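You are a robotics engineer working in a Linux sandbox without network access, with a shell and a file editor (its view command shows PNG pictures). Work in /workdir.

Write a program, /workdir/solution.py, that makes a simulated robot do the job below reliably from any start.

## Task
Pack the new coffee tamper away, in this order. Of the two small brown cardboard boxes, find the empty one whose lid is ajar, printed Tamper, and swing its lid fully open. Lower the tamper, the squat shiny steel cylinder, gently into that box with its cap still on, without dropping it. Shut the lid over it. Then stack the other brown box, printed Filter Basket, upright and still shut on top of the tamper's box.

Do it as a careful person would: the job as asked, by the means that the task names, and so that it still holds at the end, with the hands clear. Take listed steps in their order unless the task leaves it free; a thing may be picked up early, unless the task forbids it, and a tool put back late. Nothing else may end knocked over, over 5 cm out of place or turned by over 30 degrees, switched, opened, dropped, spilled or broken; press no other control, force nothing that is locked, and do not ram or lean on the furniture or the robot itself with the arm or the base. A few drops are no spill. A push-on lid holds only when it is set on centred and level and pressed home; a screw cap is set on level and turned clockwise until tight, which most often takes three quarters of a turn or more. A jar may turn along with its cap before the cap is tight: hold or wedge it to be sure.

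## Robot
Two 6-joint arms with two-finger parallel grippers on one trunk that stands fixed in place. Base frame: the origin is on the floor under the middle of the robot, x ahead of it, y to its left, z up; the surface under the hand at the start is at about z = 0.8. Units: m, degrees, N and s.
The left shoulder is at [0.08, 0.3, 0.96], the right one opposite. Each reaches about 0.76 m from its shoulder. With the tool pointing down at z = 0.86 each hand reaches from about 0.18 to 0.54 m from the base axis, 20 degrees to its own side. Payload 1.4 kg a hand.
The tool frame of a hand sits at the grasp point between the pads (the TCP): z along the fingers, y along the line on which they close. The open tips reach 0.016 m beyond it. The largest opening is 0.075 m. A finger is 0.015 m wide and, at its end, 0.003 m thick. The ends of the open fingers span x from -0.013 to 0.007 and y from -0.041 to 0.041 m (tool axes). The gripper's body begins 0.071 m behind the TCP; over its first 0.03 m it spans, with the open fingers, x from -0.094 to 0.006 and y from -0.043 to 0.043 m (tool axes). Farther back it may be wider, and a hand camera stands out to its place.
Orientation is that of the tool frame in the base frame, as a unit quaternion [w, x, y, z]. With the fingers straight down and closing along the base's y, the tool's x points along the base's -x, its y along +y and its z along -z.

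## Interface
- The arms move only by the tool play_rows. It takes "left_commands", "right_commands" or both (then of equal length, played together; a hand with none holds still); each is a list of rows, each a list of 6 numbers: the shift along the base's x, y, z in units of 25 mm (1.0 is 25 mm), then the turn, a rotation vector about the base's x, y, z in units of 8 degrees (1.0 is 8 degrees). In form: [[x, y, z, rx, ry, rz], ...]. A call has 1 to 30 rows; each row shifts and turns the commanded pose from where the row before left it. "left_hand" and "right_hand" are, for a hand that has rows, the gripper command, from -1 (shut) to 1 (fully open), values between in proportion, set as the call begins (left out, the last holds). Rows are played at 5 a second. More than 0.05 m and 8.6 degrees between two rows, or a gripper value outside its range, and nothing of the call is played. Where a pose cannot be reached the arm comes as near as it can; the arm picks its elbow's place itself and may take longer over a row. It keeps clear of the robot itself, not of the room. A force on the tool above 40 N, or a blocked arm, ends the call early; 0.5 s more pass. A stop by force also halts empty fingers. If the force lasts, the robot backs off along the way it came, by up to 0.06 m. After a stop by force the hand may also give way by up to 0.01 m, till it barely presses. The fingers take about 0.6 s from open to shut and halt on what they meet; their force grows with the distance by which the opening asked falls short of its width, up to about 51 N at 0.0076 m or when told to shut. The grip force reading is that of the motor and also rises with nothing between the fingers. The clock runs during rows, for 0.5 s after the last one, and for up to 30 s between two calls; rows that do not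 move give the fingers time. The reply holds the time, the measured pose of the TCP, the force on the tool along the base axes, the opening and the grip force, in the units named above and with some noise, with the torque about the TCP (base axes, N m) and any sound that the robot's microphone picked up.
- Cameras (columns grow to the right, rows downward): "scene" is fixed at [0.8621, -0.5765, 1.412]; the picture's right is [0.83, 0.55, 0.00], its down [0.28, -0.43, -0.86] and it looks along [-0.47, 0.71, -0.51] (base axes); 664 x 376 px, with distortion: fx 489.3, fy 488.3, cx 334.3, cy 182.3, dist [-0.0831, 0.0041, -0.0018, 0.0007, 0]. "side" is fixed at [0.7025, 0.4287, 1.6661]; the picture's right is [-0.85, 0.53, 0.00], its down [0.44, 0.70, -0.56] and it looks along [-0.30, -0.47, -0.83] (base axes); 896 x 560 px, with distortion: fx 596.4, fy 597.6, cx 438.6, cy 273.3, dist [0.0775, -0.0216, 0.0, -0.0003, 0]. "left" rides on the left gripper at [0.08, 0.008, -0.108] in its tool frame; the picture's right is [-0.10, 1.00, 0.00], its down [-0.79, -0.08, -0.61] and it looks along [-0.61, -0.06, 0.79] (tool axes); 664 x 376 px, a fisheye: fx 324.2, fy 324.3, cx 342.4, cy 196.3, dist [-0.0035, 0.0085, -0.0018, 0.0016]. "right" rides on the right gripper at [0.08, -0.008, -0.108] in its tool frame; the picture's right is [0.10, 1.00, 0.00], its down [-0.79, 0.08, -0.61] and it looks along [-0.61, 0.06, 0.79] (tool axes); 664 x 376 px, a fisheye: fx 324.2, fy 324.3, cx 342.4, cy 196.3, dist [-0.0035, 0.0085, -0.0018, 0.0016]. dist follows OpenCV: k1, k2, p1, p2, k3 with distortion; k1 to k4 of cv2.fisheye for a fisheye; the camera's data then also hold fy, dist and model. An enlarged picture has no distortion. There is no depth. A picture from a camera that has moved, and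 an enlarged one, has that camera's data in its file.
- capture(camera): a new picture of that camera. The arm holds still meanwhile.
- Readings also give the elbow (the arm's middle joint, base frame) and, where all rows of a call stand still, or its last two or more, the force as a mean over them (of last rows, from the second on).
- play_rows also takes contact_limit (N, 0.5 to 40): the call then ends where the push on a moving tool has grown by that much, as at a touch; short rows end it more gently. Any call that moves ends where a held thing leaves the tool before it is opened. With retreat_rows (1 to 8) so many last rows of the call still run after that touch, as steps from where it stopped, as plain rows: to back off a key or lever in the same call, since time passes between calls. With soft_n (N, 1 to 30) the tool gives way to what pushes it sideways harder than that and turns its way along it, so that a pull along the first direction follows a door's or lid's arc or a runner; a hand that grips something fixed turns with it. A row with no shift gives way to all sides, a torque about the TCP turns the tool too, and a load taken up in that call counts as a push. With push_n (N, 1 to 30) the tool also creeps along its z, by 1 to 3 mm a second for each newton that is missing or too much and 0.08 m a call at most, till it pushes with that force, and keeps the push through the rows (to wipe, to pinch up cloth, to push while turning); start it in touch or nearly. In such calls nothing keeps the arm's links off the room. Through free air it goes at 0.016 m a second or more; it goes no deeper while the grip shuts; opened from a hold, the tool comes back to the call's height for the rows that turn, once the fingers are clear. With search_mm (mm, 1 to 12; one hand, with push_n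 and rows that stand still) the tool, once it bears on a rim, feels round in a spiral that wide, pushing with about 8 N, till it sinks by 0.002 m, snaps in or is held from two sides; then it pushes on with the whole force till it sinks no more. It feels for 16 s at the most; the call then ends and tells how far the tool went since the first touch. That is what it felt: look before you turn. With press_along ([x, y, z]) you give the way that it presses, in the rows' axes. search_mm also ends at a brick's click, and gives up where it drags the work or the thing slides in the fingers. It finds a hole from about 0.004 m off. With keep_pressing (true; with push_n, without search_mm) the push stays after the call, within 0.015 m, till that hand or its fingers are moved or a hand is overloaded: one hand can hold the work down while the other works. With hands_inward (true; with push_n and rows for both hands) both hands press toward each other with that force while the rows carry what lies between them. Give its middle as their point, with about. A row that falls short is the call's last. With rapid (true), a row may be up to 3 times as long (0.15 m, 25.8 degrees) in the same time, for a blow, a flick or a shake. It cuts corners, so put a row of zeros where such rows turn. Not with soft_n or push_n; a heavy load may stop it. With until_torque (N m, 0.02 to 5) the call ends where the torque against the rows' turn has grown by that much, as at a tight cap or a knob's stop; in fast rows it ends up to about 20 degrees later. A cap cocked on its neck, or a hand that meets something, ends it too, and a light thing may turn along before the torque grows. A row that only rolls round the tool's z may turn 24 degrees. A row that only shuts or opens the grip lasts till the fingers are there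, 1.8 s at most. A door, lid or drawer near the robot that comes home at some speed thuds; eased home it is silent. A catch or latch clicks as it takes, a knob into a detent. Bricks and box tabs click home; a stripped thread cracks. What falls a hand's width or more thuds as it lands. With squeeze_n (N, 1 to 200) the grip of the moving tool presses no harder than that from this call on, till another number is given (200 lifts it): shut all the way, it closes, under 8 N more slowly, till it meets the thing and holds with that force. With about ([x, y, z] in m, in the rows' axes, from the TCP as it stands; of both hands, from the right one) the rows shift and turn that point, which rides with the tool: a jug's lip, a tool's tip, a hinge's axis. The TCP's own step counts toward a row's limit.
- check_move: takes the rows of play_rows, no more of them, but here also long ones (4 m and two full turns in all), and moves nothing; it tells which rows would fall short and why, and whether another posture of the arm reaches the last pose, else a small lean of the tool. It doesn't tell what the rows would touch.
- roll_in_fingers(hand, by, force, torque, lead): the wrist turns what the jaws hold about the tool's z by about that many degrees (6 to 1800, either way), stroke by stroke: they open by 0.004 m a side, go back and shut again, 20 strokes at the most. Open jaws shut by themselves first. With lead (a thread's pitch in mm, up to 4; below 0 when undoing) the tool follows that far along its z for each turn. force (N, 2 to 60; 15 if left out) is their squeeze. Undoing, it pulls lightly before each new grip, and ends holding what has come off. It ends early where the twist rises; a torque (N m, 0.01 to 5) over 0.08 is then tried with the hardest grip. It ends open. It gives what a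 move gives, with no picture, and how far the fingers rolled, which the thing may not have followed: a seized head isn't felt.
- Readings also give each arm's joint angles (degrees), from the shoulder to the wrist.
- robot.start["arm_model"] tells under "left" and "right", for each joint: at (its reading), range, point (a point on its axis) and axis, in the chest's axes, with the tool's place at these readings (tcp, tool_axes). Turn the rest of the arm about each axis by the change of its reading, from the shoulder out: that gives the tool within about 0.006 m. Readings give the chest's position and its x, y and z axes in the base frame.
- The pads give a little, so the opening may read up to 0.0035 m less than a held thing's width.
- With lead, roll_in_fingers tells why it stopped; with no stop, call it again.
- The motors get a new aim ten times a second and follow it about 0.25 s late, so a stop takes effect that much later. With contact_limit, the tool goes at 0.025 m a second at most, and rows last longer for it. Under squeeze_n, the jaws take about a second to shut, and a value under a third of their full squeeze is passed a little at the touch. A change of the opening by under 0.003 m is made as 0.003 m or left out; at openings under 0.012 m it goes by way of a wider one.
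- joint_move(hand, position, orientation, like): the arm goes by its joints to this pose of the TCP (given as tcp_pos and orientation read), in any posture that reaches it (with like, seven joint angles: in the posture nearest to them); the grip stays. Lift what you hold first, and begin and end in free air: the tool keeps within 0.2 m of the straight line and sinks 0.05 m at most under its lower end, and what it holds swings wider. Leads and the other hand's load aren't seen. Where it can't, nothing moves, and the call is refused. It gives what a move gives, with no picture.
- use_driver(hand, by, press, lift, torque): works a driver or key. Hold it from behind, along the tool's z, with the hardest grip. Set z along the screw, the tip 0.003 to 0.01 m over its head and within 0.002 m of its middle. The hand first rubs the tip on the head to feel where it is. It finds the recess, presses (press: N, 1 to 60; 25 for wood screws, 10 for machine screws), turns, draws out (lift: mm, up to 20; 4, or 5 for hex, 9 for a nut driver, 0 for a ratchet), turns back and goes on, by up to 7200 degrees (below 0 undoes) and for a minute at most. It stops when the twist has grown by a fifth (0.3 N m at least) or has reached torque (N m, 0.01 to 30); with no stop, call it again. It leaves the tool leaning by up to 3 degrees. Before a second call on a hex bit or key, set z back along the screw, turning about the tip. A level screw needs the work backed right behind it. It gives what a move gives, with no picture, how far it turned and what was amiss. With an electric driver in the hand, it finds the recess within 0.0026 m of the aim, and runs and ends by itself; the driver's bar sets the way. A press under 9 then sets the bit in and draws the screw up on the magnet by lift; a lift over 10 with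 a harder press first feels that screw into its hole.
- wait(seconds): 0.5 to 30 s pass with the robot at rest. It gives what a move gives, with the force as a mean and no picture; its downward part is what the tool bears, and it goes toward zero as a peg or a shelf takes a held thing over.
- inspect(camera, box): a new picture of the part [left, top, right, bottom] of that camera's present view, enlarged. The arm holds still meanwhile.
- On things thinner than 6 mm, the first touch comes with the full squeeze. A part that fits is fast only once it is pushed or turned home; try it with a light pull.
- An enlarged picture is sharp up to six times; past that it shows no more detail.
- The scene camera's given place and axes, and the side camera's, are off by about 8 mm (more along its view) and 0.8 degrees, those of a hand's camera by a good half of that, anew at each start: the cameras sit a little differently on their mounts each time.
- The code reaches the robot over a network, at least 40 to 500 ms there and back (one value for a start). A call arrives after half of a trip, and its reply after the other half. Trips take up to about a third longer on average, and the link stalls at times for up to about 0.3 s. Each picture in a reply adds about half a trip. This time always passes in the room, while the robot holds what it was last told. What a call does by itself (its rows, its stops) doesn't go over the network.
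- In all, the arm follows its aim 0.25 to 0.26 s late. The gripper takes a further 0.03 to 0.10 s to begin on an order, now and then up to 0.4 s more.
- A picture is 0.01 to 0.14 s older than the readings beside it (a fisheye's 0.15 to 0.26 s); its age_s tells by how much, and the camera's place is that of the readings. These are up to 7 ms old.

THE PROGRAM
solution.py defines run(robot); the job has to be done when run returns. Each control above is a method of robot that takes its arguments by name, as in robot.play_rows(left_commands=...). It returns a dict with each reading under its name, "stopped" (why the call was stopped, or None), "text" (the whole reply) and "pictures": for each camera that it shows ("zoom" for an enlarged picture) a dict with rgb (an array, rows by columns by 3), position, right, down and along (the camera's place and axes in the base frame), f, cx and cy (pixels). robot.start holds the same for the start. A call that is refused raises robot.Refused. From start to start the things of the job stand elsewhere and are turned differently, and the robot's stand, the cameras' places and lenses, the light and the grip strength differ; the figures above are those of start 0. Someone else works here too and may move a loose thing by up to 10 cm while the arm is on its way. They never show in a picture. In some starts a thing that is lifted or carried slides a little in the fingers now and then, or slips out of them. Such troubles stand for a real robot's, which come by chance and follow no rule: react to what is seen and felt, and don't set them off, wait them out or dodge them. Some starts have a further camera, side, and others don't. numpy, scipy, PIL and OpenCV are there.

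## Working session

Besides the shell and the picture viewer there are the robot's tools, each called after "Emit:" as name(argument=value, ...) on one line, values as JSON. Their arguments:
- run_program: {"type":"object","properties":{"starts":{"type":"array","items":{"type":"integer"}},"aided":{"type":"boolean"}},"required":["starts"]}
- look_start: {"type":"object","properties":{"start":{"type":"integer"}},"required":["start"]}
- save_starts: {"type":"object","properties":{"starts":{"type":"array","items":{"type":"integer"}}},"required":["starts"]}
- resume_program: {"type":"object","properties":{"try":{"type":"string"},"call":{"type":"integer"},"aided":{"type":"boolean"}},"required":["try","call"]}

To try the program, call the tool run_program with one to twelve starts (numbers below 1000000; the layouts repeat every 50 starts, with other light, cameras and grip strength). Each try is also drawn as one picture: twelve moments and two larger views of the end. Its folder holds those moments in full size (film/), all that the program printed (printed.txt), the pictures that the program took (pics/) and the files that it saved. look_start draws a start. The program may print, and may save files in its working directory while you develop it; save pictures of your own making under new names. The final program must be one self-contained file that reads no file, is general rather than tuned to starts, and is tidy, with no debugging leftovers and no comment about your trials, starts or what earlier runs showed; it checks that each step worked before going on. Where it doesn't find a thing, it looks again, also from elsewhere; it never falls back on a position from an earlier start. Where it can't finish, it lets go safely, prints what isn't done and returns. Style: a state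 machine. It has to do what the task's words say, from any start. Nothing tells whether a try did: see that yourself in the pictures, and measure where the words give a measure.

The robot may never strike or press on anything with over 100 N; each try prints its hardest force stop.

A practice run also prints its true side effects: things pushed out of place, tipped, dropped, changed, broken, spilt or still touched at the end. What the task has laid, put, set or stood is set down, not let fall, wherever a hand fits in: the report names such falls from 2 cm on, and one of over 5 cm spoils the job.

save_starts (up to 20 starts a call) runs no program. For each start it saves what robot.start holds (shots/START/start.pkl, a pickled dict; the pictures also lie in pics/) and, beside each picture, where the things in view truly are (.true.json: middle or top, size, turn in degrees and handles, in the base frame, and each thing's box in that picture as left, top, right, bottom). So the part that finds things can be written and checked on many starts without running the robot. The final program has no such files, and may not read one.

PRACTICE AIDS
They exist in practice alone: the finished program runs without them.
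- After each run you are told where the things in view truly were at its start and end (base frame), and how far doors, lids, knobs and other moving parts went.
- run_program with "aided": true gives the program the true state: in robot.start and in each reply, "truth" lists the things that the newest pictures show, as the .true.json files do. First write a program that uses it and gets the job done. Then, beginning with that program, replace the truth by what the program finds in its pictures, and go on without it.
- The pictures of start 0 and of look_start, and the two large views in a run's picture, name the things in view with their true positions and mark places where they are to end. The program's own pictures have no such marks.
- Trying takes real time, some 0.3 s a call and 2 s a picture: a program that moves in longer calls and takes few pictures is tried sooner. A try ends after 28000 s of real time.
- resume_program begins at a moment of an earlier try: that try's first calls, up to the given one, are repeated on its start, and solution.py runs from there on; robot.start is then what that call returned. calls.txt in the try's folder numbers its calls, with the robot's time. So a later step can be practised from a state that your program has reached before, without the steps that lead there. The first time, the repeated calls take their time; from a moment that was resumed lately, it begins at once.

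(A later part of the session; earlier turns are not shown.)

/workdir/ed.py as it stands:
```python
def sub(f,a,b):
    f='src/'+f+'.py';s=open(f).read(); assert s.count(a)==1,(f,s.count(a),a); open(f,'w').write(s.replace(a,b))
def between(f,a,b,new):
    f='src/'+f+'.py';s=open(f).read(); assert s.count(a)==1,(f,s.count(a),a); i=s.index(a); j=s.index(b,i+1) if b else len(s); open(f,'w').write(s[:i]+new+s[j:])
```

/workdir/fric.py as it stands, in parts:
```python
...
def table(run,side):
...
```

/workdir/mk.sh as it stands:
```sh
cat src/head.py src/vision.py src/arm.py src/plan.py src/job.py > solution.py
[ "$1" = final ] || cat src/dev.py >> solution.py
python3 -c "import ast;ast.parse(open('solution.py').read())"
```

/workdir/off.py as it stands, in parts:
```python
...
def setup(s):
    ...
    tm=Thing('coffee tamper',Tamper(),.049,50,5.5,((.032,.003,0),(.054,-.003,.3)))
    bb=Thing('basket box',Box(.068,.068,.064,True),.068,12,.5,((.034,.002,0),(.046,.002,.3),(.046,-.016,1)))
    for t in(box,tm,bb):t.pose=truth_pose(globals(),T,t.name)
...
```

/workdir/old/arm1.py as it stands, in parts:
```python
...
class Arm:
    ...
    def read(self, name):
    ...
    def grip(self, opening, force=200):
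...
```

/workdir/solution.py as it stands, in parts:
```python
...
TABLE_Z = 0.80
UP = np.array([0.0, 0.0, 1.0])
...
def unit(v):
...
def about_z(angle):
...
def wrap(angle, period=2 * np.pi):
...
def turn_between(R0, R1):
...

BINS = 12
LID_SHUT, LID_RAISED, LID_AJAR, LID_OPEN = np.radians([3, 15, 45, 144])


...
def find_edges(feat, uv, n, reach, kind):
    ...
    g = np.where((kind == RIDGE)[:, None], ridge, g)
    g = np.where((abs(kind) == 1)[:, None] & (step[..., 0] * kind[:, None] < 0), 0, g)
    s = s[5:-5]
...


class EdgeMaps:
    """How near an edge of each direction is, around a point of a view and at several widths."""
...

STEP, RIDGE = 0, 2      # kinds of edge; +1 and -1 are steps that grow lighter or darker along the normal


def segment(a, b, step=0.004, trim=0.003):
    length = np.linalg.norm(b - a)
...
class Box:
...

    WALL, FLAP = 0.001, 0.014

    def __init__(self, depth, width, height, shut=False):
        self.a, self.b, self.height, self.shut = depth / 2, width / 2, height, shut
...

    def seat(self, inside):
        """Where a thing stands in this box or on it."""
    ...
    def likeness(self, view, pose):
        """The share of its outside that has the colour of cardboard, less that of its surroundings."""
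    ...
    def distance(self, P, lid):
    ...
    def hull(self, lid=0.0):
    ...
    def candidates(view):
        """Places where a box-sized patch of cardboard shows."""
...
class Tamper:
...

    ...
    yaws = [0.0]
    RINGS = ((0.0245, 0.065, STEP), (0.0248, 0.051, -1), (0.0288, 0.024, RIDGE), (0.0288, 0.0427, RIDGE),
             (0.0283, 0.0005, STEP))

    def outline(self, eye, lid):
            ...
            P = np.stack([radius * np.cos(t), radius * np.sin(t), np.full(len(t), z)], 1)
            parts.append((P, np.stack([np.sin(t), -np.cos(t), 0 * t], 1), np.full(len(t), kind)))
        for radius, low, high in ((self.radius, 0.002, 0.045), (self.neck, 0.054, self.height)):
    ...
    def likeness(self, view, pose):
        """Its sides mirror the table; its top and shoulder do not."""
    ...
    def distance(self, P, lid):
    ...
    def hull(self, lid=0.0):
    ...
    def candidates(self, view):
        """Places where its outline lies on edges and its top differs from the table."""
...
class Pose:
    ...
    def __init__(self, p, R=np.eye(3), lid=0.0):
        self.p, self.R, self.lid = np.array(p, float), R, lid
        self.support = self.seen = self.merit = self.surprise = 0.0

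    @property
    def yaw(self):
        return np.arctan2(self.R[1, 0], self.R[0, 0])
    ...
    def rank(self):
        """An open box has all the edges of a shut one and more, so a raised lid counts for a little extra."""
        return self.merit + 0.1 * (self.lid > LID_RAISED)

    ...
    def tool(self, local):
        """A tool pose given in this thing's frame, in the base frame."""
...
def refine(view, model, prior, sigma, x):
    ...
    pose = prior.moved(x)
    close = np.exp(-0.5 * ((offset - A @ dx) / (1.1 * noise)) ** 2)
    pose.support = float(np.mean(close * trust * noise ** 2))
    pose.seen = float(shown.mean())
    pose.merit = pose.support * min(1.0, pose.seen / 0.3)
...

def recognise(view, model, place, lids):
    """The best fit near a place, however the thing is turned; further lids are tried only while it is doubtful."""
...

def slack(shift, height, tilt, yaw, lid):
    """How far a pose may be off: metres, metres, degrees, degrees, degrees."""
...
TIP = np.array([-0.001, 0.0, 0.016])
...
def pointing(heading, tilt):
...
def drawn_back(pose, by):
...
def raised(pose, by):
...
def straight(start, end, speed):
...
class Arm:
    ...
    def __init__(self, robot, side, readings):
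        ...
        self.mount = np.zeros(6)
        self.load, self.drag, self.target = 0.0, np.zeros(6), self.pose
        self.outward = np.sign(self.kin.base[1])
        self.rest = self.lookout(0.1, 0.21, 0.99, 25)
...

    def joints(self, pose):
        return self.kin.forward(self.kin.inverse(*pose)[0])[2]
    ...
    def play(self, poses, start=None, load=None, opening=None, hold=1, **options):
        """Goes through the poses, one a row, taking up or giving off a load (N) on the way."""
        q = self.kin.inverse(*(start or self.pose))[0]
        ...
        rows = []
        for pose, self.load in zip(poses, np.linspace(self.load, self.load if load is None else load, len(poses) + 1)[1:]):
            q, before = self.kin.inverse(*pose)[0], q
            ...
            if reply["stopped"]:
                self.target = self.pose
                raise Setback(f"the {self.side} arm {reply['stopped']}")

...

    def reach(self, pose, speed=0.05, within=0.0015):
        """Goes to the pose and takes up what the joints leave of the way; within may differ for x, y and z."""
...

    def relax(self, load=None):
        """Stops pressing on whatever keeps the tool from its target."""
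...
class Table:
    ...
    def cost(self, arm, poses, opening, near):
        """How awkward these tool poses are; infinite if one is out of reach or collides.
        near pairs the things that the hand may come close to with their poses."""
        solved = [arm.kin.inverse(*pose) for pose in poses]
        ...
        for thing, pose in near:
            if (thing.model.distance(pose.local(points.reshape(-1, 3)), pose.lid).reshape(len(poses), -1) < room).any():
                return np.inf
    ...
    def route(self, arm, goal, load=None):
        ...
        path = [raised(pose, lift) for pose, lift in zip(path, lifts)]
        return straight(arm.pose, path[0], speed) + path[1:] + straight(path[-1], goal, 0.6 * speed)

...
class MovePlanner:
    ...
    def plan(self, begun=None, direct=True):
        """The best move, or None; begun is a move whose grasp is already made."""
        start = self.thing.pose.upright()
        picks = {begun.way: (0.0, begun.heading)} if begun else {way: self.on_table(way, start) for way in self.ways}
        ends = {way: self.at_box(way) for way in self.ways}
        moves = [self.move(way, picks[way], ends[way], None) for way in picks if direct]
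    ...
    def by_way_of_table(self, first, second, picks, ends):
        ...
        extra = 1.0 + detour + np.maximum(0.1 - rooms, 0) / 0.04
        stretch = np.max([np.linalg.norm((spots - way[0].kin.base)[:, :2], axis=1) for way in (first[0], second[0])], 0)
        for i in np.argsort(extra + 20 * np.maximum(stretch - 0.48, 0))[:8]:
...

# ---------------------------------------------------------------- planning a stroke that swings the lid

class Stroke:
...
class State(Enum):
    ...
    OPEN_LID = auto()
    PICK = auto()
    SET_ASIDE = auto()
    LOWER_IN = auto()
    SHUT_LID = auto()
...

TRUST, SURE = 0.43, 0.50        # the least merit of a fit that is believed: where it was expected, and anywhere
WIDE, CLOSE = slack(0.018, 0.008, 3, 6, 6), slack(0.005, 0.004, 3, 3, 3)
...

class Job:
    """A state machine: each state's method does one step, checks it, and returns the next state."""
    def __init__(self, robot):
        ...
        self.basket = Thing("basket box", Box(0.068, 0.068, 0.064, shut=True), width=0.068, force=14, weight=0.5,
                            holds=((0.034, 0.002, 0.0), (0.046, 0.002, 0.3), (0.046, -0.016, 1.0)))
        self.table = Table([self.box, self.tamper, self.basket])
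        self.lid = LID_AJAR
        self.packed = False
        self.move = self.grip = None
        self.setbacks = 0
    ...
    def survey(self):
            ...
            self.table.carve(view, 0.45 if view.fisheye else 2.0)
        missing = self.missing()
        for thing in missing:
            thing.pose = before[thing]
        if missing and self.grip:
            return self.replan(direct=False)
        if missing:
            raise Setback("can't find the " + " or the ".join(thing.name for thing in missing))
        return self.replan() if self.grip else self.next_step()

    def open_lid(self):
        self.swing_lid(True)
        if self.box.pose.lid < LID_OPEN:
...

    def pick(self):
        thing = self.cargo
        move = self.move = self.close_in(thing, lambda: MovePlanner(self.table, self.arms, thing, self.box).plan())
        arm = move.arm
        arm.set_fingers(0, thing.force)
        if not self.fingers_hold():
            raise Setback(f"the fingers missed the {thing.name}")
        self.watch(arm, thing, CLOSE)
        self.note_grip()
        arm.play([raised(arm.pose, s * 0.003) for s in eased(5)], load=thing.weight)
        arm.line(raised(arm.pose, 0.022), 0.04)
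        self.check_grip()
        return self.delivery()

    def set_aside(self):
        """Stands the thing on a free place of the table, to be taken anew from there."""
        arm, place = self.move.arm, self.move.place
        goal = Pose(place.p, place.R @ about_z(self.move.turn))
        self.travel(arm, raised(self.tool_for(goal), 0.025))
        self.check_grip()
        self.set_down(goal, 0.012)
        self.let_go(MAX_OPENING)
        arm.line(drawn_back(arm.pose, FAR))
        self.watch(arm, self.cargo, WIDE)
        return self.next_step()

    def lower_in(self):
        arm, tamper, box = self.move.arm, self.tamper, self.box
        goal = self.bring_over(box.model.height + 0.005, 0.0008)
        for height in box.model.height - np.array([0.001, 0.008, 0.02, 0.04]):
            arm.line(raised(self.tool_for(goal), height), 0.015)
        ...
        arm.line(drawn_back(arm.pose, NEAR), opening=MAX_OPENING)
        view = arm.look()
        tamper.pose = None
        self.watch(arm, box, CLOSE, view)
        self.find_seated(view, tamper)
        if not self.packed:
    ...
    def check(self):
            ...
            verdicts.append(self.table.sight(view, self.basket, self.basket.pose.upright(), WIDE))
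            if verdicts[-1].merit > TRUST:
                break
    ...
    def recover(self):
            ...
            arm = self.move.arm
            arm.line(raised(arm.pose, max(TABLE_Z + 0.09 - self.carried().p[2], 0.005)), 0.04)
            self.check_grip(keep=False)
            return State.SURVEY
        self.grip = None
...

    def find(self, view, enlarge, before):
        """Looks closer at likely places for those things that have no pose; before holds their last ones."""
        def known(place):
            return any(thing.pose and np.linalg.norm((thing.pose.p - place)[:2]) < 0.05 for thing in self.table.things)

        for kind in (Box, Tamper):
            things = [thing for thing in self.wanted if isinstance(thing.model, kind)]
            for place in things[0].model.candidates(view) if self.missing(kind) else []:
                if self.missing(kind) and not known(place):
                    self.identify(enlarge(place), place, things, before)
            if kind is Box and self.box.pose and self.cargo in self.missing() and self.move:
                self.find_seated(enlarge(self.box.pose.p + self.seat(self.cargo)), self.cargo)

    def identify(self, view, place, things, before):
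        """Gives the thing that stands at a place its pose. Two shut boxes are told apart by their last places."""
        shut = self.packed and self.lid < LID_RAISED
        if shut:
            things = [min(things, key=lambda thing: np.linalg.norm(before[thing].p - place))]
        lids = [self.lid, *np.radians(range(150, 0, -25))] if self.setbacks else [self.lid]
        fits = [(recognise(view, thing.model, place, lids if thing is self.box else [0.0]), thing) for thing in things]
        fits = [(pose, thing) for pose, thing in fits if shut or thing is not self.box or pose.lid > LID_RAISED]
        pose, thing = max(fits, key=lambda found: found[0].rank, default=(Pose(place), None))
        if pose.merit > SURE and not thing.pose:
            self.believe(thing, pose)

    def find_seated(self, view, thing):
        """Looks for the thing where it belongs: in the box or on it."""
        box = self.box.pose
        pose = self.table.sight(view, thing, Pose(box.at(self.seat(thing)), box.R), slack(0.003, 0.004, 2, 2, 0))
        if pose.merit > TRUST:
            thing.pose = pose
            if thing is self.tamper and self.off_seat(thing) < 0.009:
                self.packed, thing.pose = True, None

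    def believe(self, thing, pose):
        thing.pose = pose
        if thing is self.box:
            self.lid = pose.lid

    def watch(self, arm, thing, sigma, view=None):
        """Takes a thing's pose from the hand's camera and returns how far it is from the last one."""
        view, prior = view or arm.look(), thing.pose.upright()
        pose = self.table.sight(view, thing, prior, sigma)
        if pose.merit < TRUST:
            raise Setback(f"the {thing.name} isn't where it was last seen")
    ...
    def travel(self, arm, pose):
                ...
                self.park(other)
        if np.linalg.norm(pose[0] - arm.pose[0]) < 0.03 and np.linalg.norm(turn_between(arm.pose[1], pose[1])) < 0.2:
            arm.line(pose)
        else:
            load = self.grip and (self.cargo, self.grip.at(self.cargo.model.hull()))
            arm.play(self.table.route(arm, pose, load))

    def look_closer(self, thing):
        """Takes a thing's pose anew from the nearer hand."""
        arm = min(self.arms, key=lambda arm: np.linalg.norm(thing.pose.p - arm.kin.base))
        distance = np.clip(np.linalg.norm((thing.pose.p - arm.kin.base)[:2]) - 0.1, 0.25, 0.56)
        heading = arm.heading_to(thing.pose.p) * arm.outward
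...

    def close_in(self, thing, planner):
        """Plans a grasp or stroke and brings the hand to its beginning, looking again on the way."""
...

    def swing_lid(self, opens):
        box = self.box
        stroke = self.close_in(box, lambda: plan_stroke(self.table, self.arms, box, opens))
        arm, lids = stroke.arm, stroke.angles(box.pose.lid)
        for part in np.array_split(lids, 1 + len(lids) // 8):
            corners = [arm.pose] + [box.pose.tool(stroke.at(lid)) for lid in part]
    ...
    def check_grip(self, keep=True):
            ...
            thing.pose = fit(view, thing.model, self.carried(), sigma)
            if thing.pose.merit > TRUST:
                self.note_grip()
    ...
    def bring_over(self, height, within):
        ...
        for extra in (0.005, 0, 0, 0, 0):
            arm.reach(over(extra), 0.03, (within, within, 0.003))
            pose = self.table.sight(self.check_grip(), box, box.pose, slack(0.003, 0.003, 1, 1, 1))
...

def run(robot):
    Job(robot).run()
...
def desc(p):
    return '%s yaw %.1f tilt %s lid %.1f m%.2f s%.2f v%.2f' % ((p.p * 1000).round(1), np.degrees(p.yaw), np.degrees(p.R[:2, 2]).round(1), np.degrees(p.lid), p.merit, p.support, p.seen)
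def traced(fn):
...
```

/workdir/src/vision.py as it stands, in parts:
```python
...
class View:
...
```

View /workdir/v/a.png

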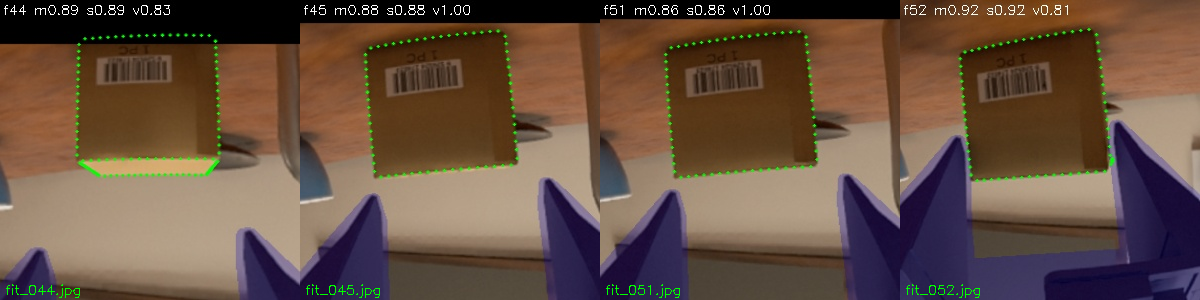

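```bash
cd /workdir && cat devlib.py | head -40; cat > fitlib.py <<'E'
import pickle,glob,sys,os,json
for f in('head','vision','arm'):exec(open(f'src/{f}.py').read())
MODELS={'tamper':Tamper(),'tamper box':Box(.066,.068,.068),'basket box':Box(.068,.068,.064,True)}
def fits(pattern):
    for r in sorted(glob.glob(pattern)):
        if not os.path.exists(r+'/fits.pkl'):continue
        log,st=pickle.load(open(r+'/log.pkl','rb'));F=pickle.load(open(r+'/fits.pkl','rb'))
        files=sorted(glob.glob(r+'/pics/*.png'))
        meta={}
        for f in files:
            j=json.load(open(f[:-4]+'.json'));meta.setdefault(tuple(np.round(j['position'],4))+(round(j['f'],1),),[]).append(f)
        for i,f in enumerate(F):
            name,k,s,pics=log[f['n']-1]
            if not pics:continue
            c,pic=list(pics.items())[-1] if name!='play_rows' else (None,None)
            if pic is None:continue
            fs=meta.get(tuple(np.round(pic['position'],4))+(round(pic['f'],1),))
            if not fs:continue
            fn=min(fs,key=lambda x:abs(int(os.path.basename(x)[:3])-f['n']))
            v=View(dict(pic,rgb=cv2.imread(fn)[:,:,::-1].copy()));v.p,v.R=f['cam']
            if v.blocked.shape!=f['shape']:continue
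            v.blocked=np.unpackbits(f['blocked'])[:np.prod(f['shape'])].reshape(f['shape'])
            p=Pose(f['p'],f['R'],f['lid']);p.merit=f['merit']
            yield r[5:],i,f,c,v,p
E
cat > t_ring.py <<'E'
exec(open('fitlib.py').read())
m=MODELS['tamper'];rows=[]
for r,i,f,c,v,p in fits('runs/01[2-7]*'):
    if f['name']!='tamper' or p.merit<0.4 or c not in('left','right'):continue
    eye=p.local(v.p);P,T,kind,_=m.outline(eye,0);uv,n=v.normals(p.at(P),T@p.R.T);sh=v.shows(uv)
    per=v.scale(p.at([0,0,.05]))/1000;off,s=find_edges(v.features,uv,n,max(1.2*per,1.6),kind);noise=max(.5*per,.8)
    sup=np.exp(-.5*(off/1.1/noise)**2)*s**2/(s**2+.03**2)
    grp=[abs(P[:,2]-z)<1e-6 for _,z,_ in m.RINGS];rest=~np.any(grp,0);grp+=[rest&(P[:,2]<.05),rest&(P[:,2]>.05)]
    el=np.degrees(np.arctan2(eye[2]-.05,np.hypot(*eye[:2])))
    rows.append([el,np.linalg.norm(eye),p.merit]+[sup[g&sh].mean() if (g&sh).sum()>3 else np.nan for g in grp])
rows=np.array(rows);np.set_printoptions(precision=2,suppress=True)
for a,b in((-30,5),(5,20),(20,35),(35,50),(50,90)):
    k=(rows[:,0]>=a)&(rows[:,0]<b)
    if k.any():print(a,b,k.sum(),np.nanmean(rows[k],0),'min',rows[k,2].min().round(2))
E
python3 t_ring.py 2>&1 | tail
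```

```text
import json,glob,pickle,cv2,numpy as np
from mont import mont
def loadpic(f):
    p=json.load(open(f[:-4]+'.json'));p['rgb']=cv2.imread(f)[:,:,::-1].copy();return p
def quatR(q):
    from scipy.spatial.transform import Rotation as Rot
    return Rot.from_quat([q[1],q[2],q[3],q[0]]).as_matrix()
def overlay(v,items,size=420,rad=0.085,text=''):
    c=v.pixels(items[0][1].at([0,0,0.055]));r=rad*v.scale(items[0][1].at([0,0,0.055]));S=size/2/r
    M=np.array([[S,0,size/2-S*c[0]],[0,S,size/2-S*c[1]]])
    im=(255*(v.rgb[:,:,::-1]/255.)**0.75).astype(np.uint8);im[v.blocked>0]=im[v.blocked>0]*0.7+np.array([60,0,0])
    im=cv2.warpAffine(im,M,(size,size),flags=cv2.INTER_CUBIC)
    for (m,p),col in zip(items,((0,255,0),(255,255,0),(255,0,255))):
        P,T,k,vis=m.outline(p.local(v.p),p.lid)
        for u in v.pixels(p.at(P[vis])): cv2.circle(im,tuple(((u@M[:,:2].T+M[:,2])*4).round().astype(int)),4,col,-1,cv2.LINE_AA,2)
    cv2.putText(im,text+' s%.2f v%.2f'%(items[0][1].support,items[0][1].seen),(3,14),0,0.45,(255,255,255),1)
    return im
def truth_pose(ns,T,name):
    Pose,az=ns['Pose'],ns['about_z'];t=T[name]
    if name=='coffee tamper': return Pose(np.r_[t['centre'][:2],t['foot_top_z'][1]-0.065])
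    l=T.get(name+' lid',{})
    return Pose(np.r_[t['centre'][:2],t['foot_top_z'][0]],az(np.radians(t['yaw']+90)),np.radians(l.get('now',0)))
-30 5 33 [-2.53  0.19  0.54  0.78  0.3   0.4   0.34  0.7   0.74  0.75] min 0.42
5 20 37 [12.08  0.37  0.53  0.54  0.57  0.54  0.33  0.63  0.6   0.6 ] min 0.4
20 35 29 [27.1   0.23  0.65  0.68  0.73  0.56  0.45  0.8   0.64  0.65] min 0.4
35 50 27 [42.4   0.2   0.73  0.76  0.79  0.7   0.49  0.85  0.72  0.72] min 0.58
50 90 6 [57.37  0.27  0.63  0.71  0.71  0.5   0.34  0.71  0.7   0.66] min 0.49
```

```bash
cd /workdir && cat > t_false.py <<'E'
exec(open('fitlib.py').read())
WIDE=slack(0.018,0.008,3,6,6);rng=np.random.default_rng(1)
data=[(f['name'],v,p) for r,i,f,c,v,p in fits('runs/01[67]*') if p.merit>0.4 and c in('left','right') and f['fn']=='fit']
def ev(name,step):
    m=MODELS[name];T=[];Fa=[];rng=np.random.default_rng(1)
    for n,v,p in [d for d in data if d[0]==name][::step]:
        q=fit(v,m,p,slack(.004,.004,3,3,3));T.append(q.merit)
        a=rng.uniform(0,6.28);pr=p.upright();pr.p=pr.p+.09*np.array([np.cos(a),np.sin(a),0])
        q=fit(v,m,pr,WIDE)
        if np.linalg.norm(q.p-p.p)>.02:Fa.append((q.merit,q.seen))
    Fa=np.array(Fa)
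    print(name,len(T),'true',np.percentile(T,[0,5,25,50]).round(2),'false',len(Fa),np.percentile(Fa[:,0],[50,75,90,100]).round(2),Fa[np.argsort(-Fa[:,0])[:4]].round(2).tolist())
ev('tamper',1)
R0=Tamper.RINGS;Tamper.RINGS=R0[:3]+R0[4:];ev('tamper',1)
Tamper.RINGS=(R0[0],(.0248,.051,0),R0[2],R0[4]);ev('tamper',1)
ev('tamper box',2);ev('basket box',1)
E
time python3 t_false.py 2>&1 | tail
```

```text
tamper 81 true [0.45 0.47 0.56 0.63] false 66 [0.29 0.33 0.38 0.41] [[0.41, 0.92], [0.39, 0.97], [0.39, 0.42], [0.39, 1.0]]
tamper 81 true [0.49 0.51 0.62 0.67] false 68 [0.31 0.36 0.39 0.49] [[0.49, 0.72], [0.47, 0.93], [0.42, 1.0], [0.41, 0.31]]
tamper 81 true [0.49 0.58 0.67 0.69] false 68 [0.33 0.39 0.42 0.6 ] [[0.6, 0.73], [0.46, 0.91], [0.45, 0.93], [0.44, 1.0]]
tamper box 40 true [0.56 0.67 0.71 0.76] false 36 [0.32 0.4  0.5  0.59] [[0.59, 0.41], [0.57, 0.32], [0.53, 0.72], [0.51, 0.99]]
basket box 45 true [0.63 0.71 0.78 0.81] false 40 [0.42 0.48 0.59 0.74] [[0.74, 0.69], [0.67, 1.0], [0.62, 0.88], [0.62, 0.97]]
real	1m17.370s
user	2m21.306s
sys	0m3.795s
```

```bash
cd /workdir && cat > e1.py <<'E'
from ed import *
# ---- vision
sub('vision','np.radians([3, 15, 45, 144])','np.radians([3, 30, 45, 144])')
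sub('vision','''    RINGS = ((0.0245, 0.065, STEP), (0.0248, 0.051, -1), (0.0288, 0.024, RIDGE), (0.0288, 0.0427, RIDGE),
             (0.0283, 0.0005, STEP))
''','''    trust = 0.46
    RINGS = ((0.0245, 0.065, STEP), (0.0248, 0.051, DARKER), (0.0288, 0.024, RIDGE), (0.0283, 0.0005, STEP))
''')
sub('vision','''            parts.append((P, np.stack([np.sin(t), -np.cos(t), 0 * t], 1), np.full(len(t), kind)))''',
'''            kind = STEP if kind == DARKER and eye[2] < z + 0.25 * distance else kind
            parts.append((P, np.stack([np.sin(t), -np.cos(t), 0 * t], 1), np.full(len(t), kind)))''')
sub('vision','''STEP, RIDGE = 0, 2      # kinds of edge; +1 and -1 are steps that grow lighter or darker along the normal


''','')
sub('vision','BINS = 12\n','BINS = 12\nSTEP, DARKER, RIDGE = range(3)      # kinds of edge: any step, one to darker along the normal, a light line\n')
sub('vision','''    g = np.where((abs(kind) == 1)[:, None] & (step[..., 0] * kind[:, None] < 0), 0, g)''','''    g = np.where((kind == DARKER)[:, None] & (step[..., 0] > 0), 0, g)''')
sub('vision','''    WALL, FLAP = 0.001, 0.014
''','''    WALL, FLAP = 0.001, 0.014
    trust = 0.55        # the least merit of a fit that is believed where the thing was expected
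''')
sub('vision','self.support = self.seen = self.merit = self.surprise = 0.0','self.support = self.lid_support = self.seen = self.merit = self.surprise = 0.0')
sub('vision','''        """An open box has all the edges of a shut one and more, so a raised lid counts for a little extra."""
        return self.merit + 0.1 * (self.lid > LID_RAISED)''','''        """An open box has all the edges of a shut one and more, so a raised lid counts by how well it shows."""
        return self.merit + 0.5 * (self.lid_support - 0.5) * (self.lid > LID_RAISED)''')
sub('vision','''    close = np.exp(-0.5 * ((offset - A @ dx) / (1.1 * noise)) ** 2)
    pose.support = float(np.mean(close * trust * noise ** 2))
''','''    match = np.exp(-0.5 * ((offset - A @ dx) / (1.1 * noise)) ** 2) * trust * noise ** 2
    on_lid = abs(J[6, shown]).sum(1) > 0.01
    pose.support = float(match.mean())
    pose.lid_support = float((match[on_lid].sum() + 2) / (on_lid.sum() + 4))
''')
between('vision','def recognise(','def slack(','''def recognise(view, model, place, yaws, lids):
    """The best fit near a place, at any of the yaws; further lids are tried only while it is doubtful."""
    sigma = slack(0.012, 0.008, 3 if view.fisheye else 1, 8, 6)
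    maps, fits = EdgeMaps(view, place + 0.05 * UP, 0.14), []
    for lid in lids:
        for yaw in yaws:
            fits.append(fit(view, model, Pose(place, about_z(yaw), lid), sigma, maps))
            fits[-1].merit *= model.likeness(view, fits[-1]) * min(fits[-1].seen / 0.6, 1)
        best = max(fits, key=lambda pose: pose.rank)
        if not 0.3 < best.rank < 0.72:
            break
    return best


''')
# ---- arm
sub('arm','''        """Goes through the poses, one a row, taking up or giving off a load (N) on the way."""''','''        """Goes through the poses, one a row, taking up or giving off a load (N) in the first six."""''')
sub('arm','''        for pose, self.load in zip(poses, np.linspace(self.load, self.load if load is None else load, len(poses) + 1)[1:]):''',
'''        loads = np.interp(range(len(poses)), [-1, 5], [self.load, self.load if load is None else load])
        for pose, self.load in zip(poses, loads):''')
sub('arm','''                self.target = self.pose
                raise Setback''','''                self.load, self.drag, self.target = 0.0, np.zeros(6), self.pose
                raise Setback''')
between('arm','    def reach(','    def relax(','''    def reach(self, pose, speed, tolerance):
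        """Goes to the pose and takes up what the joints leave of the way, till the tolerance's length of it is 1."""
        if np.linalg.norm(pose[0] - self.pose[0]) > 0.005 or np.linalg.norm(turn_between(self.pose[1], pose[1])) > 0.02:
            self.line(pose, speed)
        self.target = pose
        for count in range(6):
            if np.linalg.norm(self.lag) > (0.008 if count > 1 else 0.016):
                self.relax()
                raise Setback(f"something is in the way of the {self.side} hand")
            if np.linalg.norm(self.lag @ tolerance) < 1:
                break
            self.trim()

''')
sub('arm','''    def joints(self, pose):''','''    def distance_to(self, point):
        return np.linalg.norm((point - self.kin.base)[..., :2], axis=-1)

    def joints(self, pose):''')
# ---- plan
sub('plan','stretch = np.max([np.linalg.norm((spots - way[0].kin.base)[:, :2], axis=1) for way in (first[0], second[0])], 0)','stretch = np.maximum(first[0][0].distance_to(spots), second[0][0].distance_to(spots))')
sub('plan','return straight(arm.pose, path[0], speed) + path[1:]','return straight(arm.pose, path[0], 0.6 * speed) + path[1:]')
sub('plan','''        start = self.thing.pose.upright()
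''','''        start = self.thing.pose.upright()
        start.p[2] = max(start.p[2], TABLE_Z)
''')
sub('plan','''# ---------------------------------------------------------------- planning a stroke that swings the lid
''','''# ---------------------------------------------------------------- planning a push that turns a far box

def skew(arm, pose):
    """How far a box's nearest face is turned away from facing the arm."""
    return wrap(pose.yaw - arm.heading_to(pose.p), np.pi / 2)


class Nudge:
    """Tool poses, in a box's frame, of a push near its nearest corner that turns a face toward the arm."""

    opening = 0.0

    def __init__(self, arm, thing, tilt):
        self.arm, self.turn = arm, -skew(arm, thing.pose)
        heading, side = arm.heading_to(thing.pose.p) - thing.pose.yaw, -np.sign(self.turn)
        touch = about_z(heading - self.turn) @ [-thing.model.a - 0.003, side * (thing.model.b - 0.012), 0.026]
        way = about_z(heading - self.turn / 2 + 0.7 * side)[:, 0]
        R = pointing(heading, tilt)
        self.start, self.end = ((touch + by * way - R @ TIP, R) for by in (-0.012, 0.045 * abs(self.turn)))

    def entry(self, lid):
        return self.start


def plan_nudge(table, arms, thing):
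    """The easiest push for the nearer arm, or None."""
    arm, box = min(arms, key=lambda arm: arm.distance_to(thing.pose.p)), thing.pose.upright()
    box.p[2] = TABLE_Z

    def cost(nudge):
        poses = [drawn_back(nudge.start, FAR), nudge.start]
        beyond = Pose(box.p + 0.05 * unit(box.p - arm.pose[0]) * [1, 1, 0] + UP, box.R)
        return max(table.cost(arm, [box.tool(pose) for pose in poses], 0.0, [(thing, box)]),
                   table.cost(arm, [box.tool(nudge.end)], 0.0, [(thing, None)]))

    nudge = min((Nudge(arm, thing, tilt) for tilt in np.radians(range(44, 64, 2))), key=cost)
    return nudge if np.isfinite(cost(nudge)) else None


# ---------------------------------------------------------------- planning a stroke that swings the lid
''')
sub('plan','''        beyond = Pose(box.p + 0.05 * unit(box.p - arm.pose[0]) * [1, 1, 0] + UP, box.R)
''','')
sub('plan','''        near pairs the things that the hand may come close to with their poses."""''','''        near pairs the things that the hand may come close to with their poses, or with None if it may touch them."""''')
sub('plan','''            if (thing.model.distance(pose.local(points.reshape(-1, 3)), pose.lid).reshape(len(poses), -1) < room).any():''',
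'''            if pose and (thing.model.distance(pose.local(points.reshape(-1, 3)), pose.lid) < np.tile(room, len(poses))).any():''')
# ---- job
sub('job','    PICK = auto()\n','    PICK = auto()\n    NUDGE = auto()\n')
between('job','TRUST, SURE =','class Job','''SURE = 0.54                     # the least merit of a fit that is believed anywhere
WIDE, CLOSE = slack(0.018, 0.008, 3, 6, 6), slack(0.005, 0.004, 1.5, 2, 3)
IN_HAND = slack(0.004, 0.005, 4, 2, 0)
MOST_SETBACKS, MOST_STATES = 4, 80


''')
sub('job','(0.046, -0.016, 1.0)))','(0.046, -0.016, 1.0), (0.05, -0.021, 4.0)))')
sub('job','''        self.packed = False
''','''        self.packed = self.lost = False
''')
between('job','        missing = self.missing()\n','    def open_lid','''        missing = self.missing()
        self.lost = bool(missing)
        for thing in missing:
            thing.pose = before[thing]
        if missing and self.grip:
            return self.replan(direct=False)
        if missing:
            raise Setback("can't find the " + " or the ".join(thing.name for thing in missing))
        return self.replan() if self.grip else self.next_step()

''')
between('job','    def pick(self):','    def set_aside','''    def pick(self):
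        thing = self.cargo
        move = self.close_in(thing, self.plan_move)
        if not move and thing is self.basket:
            return State.NUDGE
        if not move:
            raise Setback("no arm can get at the tamper")
        self.move = move
        move.arm.set_fingers(0, thing.force)
        if not self.fingers_hold():
            raise Setback(f"the fingers missed the {thing.name}")
        self.watch(move.arm, thing, CLOSE)
        self.note_grip()
        return self.delivery()

    def nudge(self):
        """Turns the basket box where it stands so far off that the fingers can only take it face on."""
        thing = self.basket
        nudge = self.close_in(thing, lambda: plan_nudge(self.table, self.arms, thing))
        if not nudge or abs(nudge.turn) < 0.1:
            raise Setback("no arm can get at the basket box")
        arm, start = nudge.arm, nudge.arm.pose
        arm.line(thing.pose.tool(nudge.end), 0.015)
        arm.line(start, 0.04)
        arm.line(drawn_back(start, FAR))
        thing.pose.R = about_z(0.6 * nudge.turn) @ thing.pose.R
        self.watch(arm, thing, slack(0.015, 0.005, 2, 12, 0))
        return State.PICK

''')
sub('job','''        view = arm.look()
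        self.watch(arm, self.basket, CLOSE, view)
        self.watch(arm, self.box, CLOSE, view)
''','''        self.watch(arm, self.basket, CLOSE)
''')
sub('job','if verdicts[-1].merit > TRUST:','if verdicts[-1].merit > self.basket.model.trust:')
sub('job','''            arm.line(raised(arm.pose, max(TABLE_Z + 0.09 - self.carried().p[2], 0.005)), 0.04)
            self.check_grip(keep=False)
''','''            height = max(TABLE_Z + 0.12 - self.carried().p[2], 0.005)
            arm.play([arm.pose] * 4 + straight(arm.pose, raised(arm.pose, height), 0.05), load=self.cargo.weight)
            self.travel(arm, arm.aside())
            self.check_grip(keep=False)
''')
sub('arm','''    @property
    def resting(self):''','''    def aside(self):
        """The present tool pose, swung away from the middle of the table and drawn in if it is far out."""
        p, R = self.pose
        heading = 0.25 * self.outward
        place = self.kin.base + min(self.distance_to(p), 0.48) * about_z(heading)[:, 0]
        return np.r_[place[:2], p[2]], about_z(heading - self.heading_to(p)) @ R

    @property
    def resting(self):''')
between('job','    def find(self, view','    def find_seated','''    def find(self, view, enlarge, before):
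        """Looks closer for the things that have no pose: at their last ones, which before holds, then elsewhere."""
        def free(place):
            return all(np.linalg.norm((thing.pose.p - place)[:2]) > 0.05 for thing in self.table.things if thing.pose)

        for thing in self.missing():
            if before[thing] and free(before[thing].p):
                place = np.r_[before[thing].p[:2], TABLE_Z]
                pose = recognise(enlarge(place), thing.model, place, [before[thing].yaw], self.lids(thing, True))
                if pose.merit > SURE + 0.1 and free(pose.p):
                    self.believe(thing, pose)
        for kind in (Box, Tamper):
            things, found = self.missing(kind), []
            for place in filter(free, things[0].model.candidates(view) if things else []):
                found += self.identify(enlarge(place), place, things, before)
                if all(any(rank > 0.72 and thing is other for rank, _, other in found) for thing in things):
                    break
            for _, pose, thing in sorted(found, key=lambda entry: -entry[0]):
                if not thing.pose and free(pose.p):
                    self.believe(thing, pose)
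            if kind is Box and self.box.pose and self.cargo in self.missing() and self.move:
                self.find_seated(enlarge(self.box.pose.p + self.seat(self.cargo)), self.cargo)

    def lids(self, thing, unsure):
        """The angles at which a thing's lid is looked for."""
        if thing is not self.box:
            return [0.0]
        return [self.lid, *np.radians(range(150, -1, -25))] if unsure else [self.lid]

    def identify(self, view, place, things, before):
        """Rank, pose and thing for what may stand at a place. Two shut boxes are told apart by their last places."""
        found = []
        for thing in things:
            pose = recognise(view, thing.model, place, thing.model.yaws, self.lids(thing, self.lost))
            if pose.merit > SURE and (thing is not self.box or self.packed or pose.lid > LID_RAISED):
                way = np.linalg.norm((pose.p - before[thing].p)[:2]) if before[thing] else 0.0
                found.append((pose.rank - max(way - 0.1, 0), pose, thing))
        return sorted(found, key=lambda entry: -entry[0])[:1]

''')
sub('job','''        if pose.merit > TRUST:
            thing.pose = pose
''','''        if pose.merit > thing.model.trust:
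            thing.pose = pose
''')
sub('job','''        view, prior = view or arm.look(), thing.pose.upright()
        pose = self.table.sight(view, thing, prior, sigma)
        if pose.merit < TRUST:''','''        view, prior = view or arm.look(), thing.pose.upright()
        pose = self.table.sight(view, thing, thing.pose if sigma is CLOSE else prior, sigma)
        if pose.merit < thing.model.trust:''')
between('job','        if np.linalg.norm(pose[0] - arm.pose[0]) < 0.03 and','    def look_closer','''        if np.linalg.norm(pose[0] - arm.pose[0]) < 0.03 and np.linalg.norm(turn_between(arm.pose[1], pose[1])) < 0.2:
            path = straight(arm.pose, pose, 0.08)
        else:
            path = self.table.route(arm, pose, self.grip and (self.cargo, self.grip.at(self.cargo.model.hull())))
        load = self.cargo.weight if self.grip else 0.0
        arm.play([arm.pose] * (5 if load > arm.load else 0) + path, load=load)

''')
sub('job','''        distance = np.clip(np.linalg.norm((thing.pose.p - arm.kin.base)[:2]) - 0.1, 0.25, 0.56)''','''        distance = np.clip(arm.distance_to(thing.pose.p) - 0.1, 0.25, 0.56)''')
sub('job','key=lambda arm: np.linalg.norm(thing.pose.p - arm.kin.base))','key=lambda arm: arm.distance_to(thing.pose.p))')
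between('job','    def close_in(','    def swing_lid','''    def plan_move(self):
        """The best move for the cargo; none if it is awkward and turning the basket box would help."""
        move = MovePlanner(self.table, self.arms, self.cargo, self.box).plan()
        if move and self.packed and move.cost > 8 and abs(skew(move.arm, self.basket.pose)) > 0.3:
            return None if plan_nudge(self.table, self.arms, self.basket) else move
        return move

    def close_in(self, thing, planner):
        """Plans a grasp or push and brings the hand to its beginning, looking again on the way. Returns the plan."""
        def waypoint(back):
            return drawn_back(thing.pose.tool(plan.entry(thing.pose.lid)), back)

        for _ in range(4):
            plan = planner() or self.look_closer(thing) or planner()
            if not plan:
                return None
            arm, thing.pose = plan.arm, thing.pose.upright()
            self.travel(arm, waypoint(FAR))
            if abs(arm.opening - plan.opening) > 0.003:
                arm.set_fingers(plan.opening, 5)
            if self.watch(arm, thing, WIDE) < 0.012:
                break
        for back, within in ((NEAR, [0.005, 0.001, 0.005]), (0.0, [0.002, 0.0015, 0.002])):
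            for _ in range(3):
                tolerance = waypoint(back)[1] / within
                arm.reach(waypoint(back), 0.04, tolerance)
                if self.watch(arm, thing, CLOSE) > 0.012:
                    raise Setback(f"the {thing.name} has moved")
                if np.linalg.norm((waypoint(back)[0] - arm.pose[0]) @ tolerance) < 1.5:
                    break
        return plan

''')
sub('job','''        arm, lids = stroke.arm, stroke.angles(box.pose.lid)
''','''        if not stroke:
            raise Setback("no arm can get at the lid")
        arm, lids = stroke.arm, stroke.angles(box.pose.lid)
''')
sub('job','if thing.pose.merit > TRUST:','if thing.pose.merit > thing.model.trust:')
sub('job','arm.reach(over(extra), 0.03, (within, within, 0.003))','arm.reach(over(extra), 0.03, np.eye(3) / [within, within, 0.003])')
sub('dev',"""    return '%s yaw %.1f tilt %s lid %.1f m%.2f s%.2f v%.2f' % ((p.p * 1000).round(1), np.degrees(p.yaw), np.degrees(p.R[:2, 2]).round(1), np.degrees(p.lid), p.merit, p.support, p.seen)""",
"""    return '%s yaw %.1f tilt %s lid %.1f m%.2f s%.2f l%.2f v%.2f' % ((p.p * 1000).round(1), np.degrees(p.yaw), np.degrees(p.R[:2, 2]).round(1), np.degrees(p.lid), p.merit, p.support, p.lid_support, p.seen)""")
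sub('dev','def run(robot):','''_pn = plan_nudge
def plan_nudge(*a):
    k = _pn(*a)
    print('  plan nudge', k and (k.arm.side, 'tilt %.0f' % np.degrees(np.arccos(-k.start[1][2, 2])), 'turn %.0f' % np.degrees(k.turn))); return k
def run(robot):''')
E
python3 e1.py && sh mk.sh && grep -n TRUST solution.py; sed -i 's/(.046,-.016,1)))/(.046,-.016,1),(.05,-.021,4)))/' off.py; cat > t_b.py <<'E'
exec(open('off.py').read())
for s in (1,5,11,13,17,43,45,46):
    st,arms,tb,box,tm,bb,vs=setup(s);tm.pose=None;box.pose.lid=0
    m=MovePlanner(tb,arms,bb,box).plan();n=plan_nudge(tb,arms,bb);a=arms[0]
    print(s,'d %.3f skew %.0f'%(min(a.distance_to(bb.pose.p) for a in arms),np.degrees(skew(a,bb.pose))),m and (round(np.degrees(m.way[1])),m.way[2],round(m.cost,1)),n and round(np.degrees(np.arccos(-n.start[1][2,2]))))
E
python3 t_b.py
```

```text
1 d 0.700 skew -24 (61, (0.046, -0.016, 1), np.float64(4.0)) 50
5 d 0.697 skew -4 (61, (0.046, 0.002, 0.3), np.float64(0.9)) 48
11 d 0.706 skew -43 None 50
13 d 0.733 skew 19 (67, (0.046, -0.016, 1), np.float64(5.7)) 54
17 d 0.699 skew 9 (61, (0.046, 0.002, 0.3), np.float64(1.0)) 50
43 d 0.699 skew -15 (58, (0.046, -0.016, 1), np.float64(3.0)) 50
45 d 0.737 skew -32 None 56
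46 d 0.716 skew -1 (61, (0.046, -0.016, 1), np.float64(1.6)) 50
```

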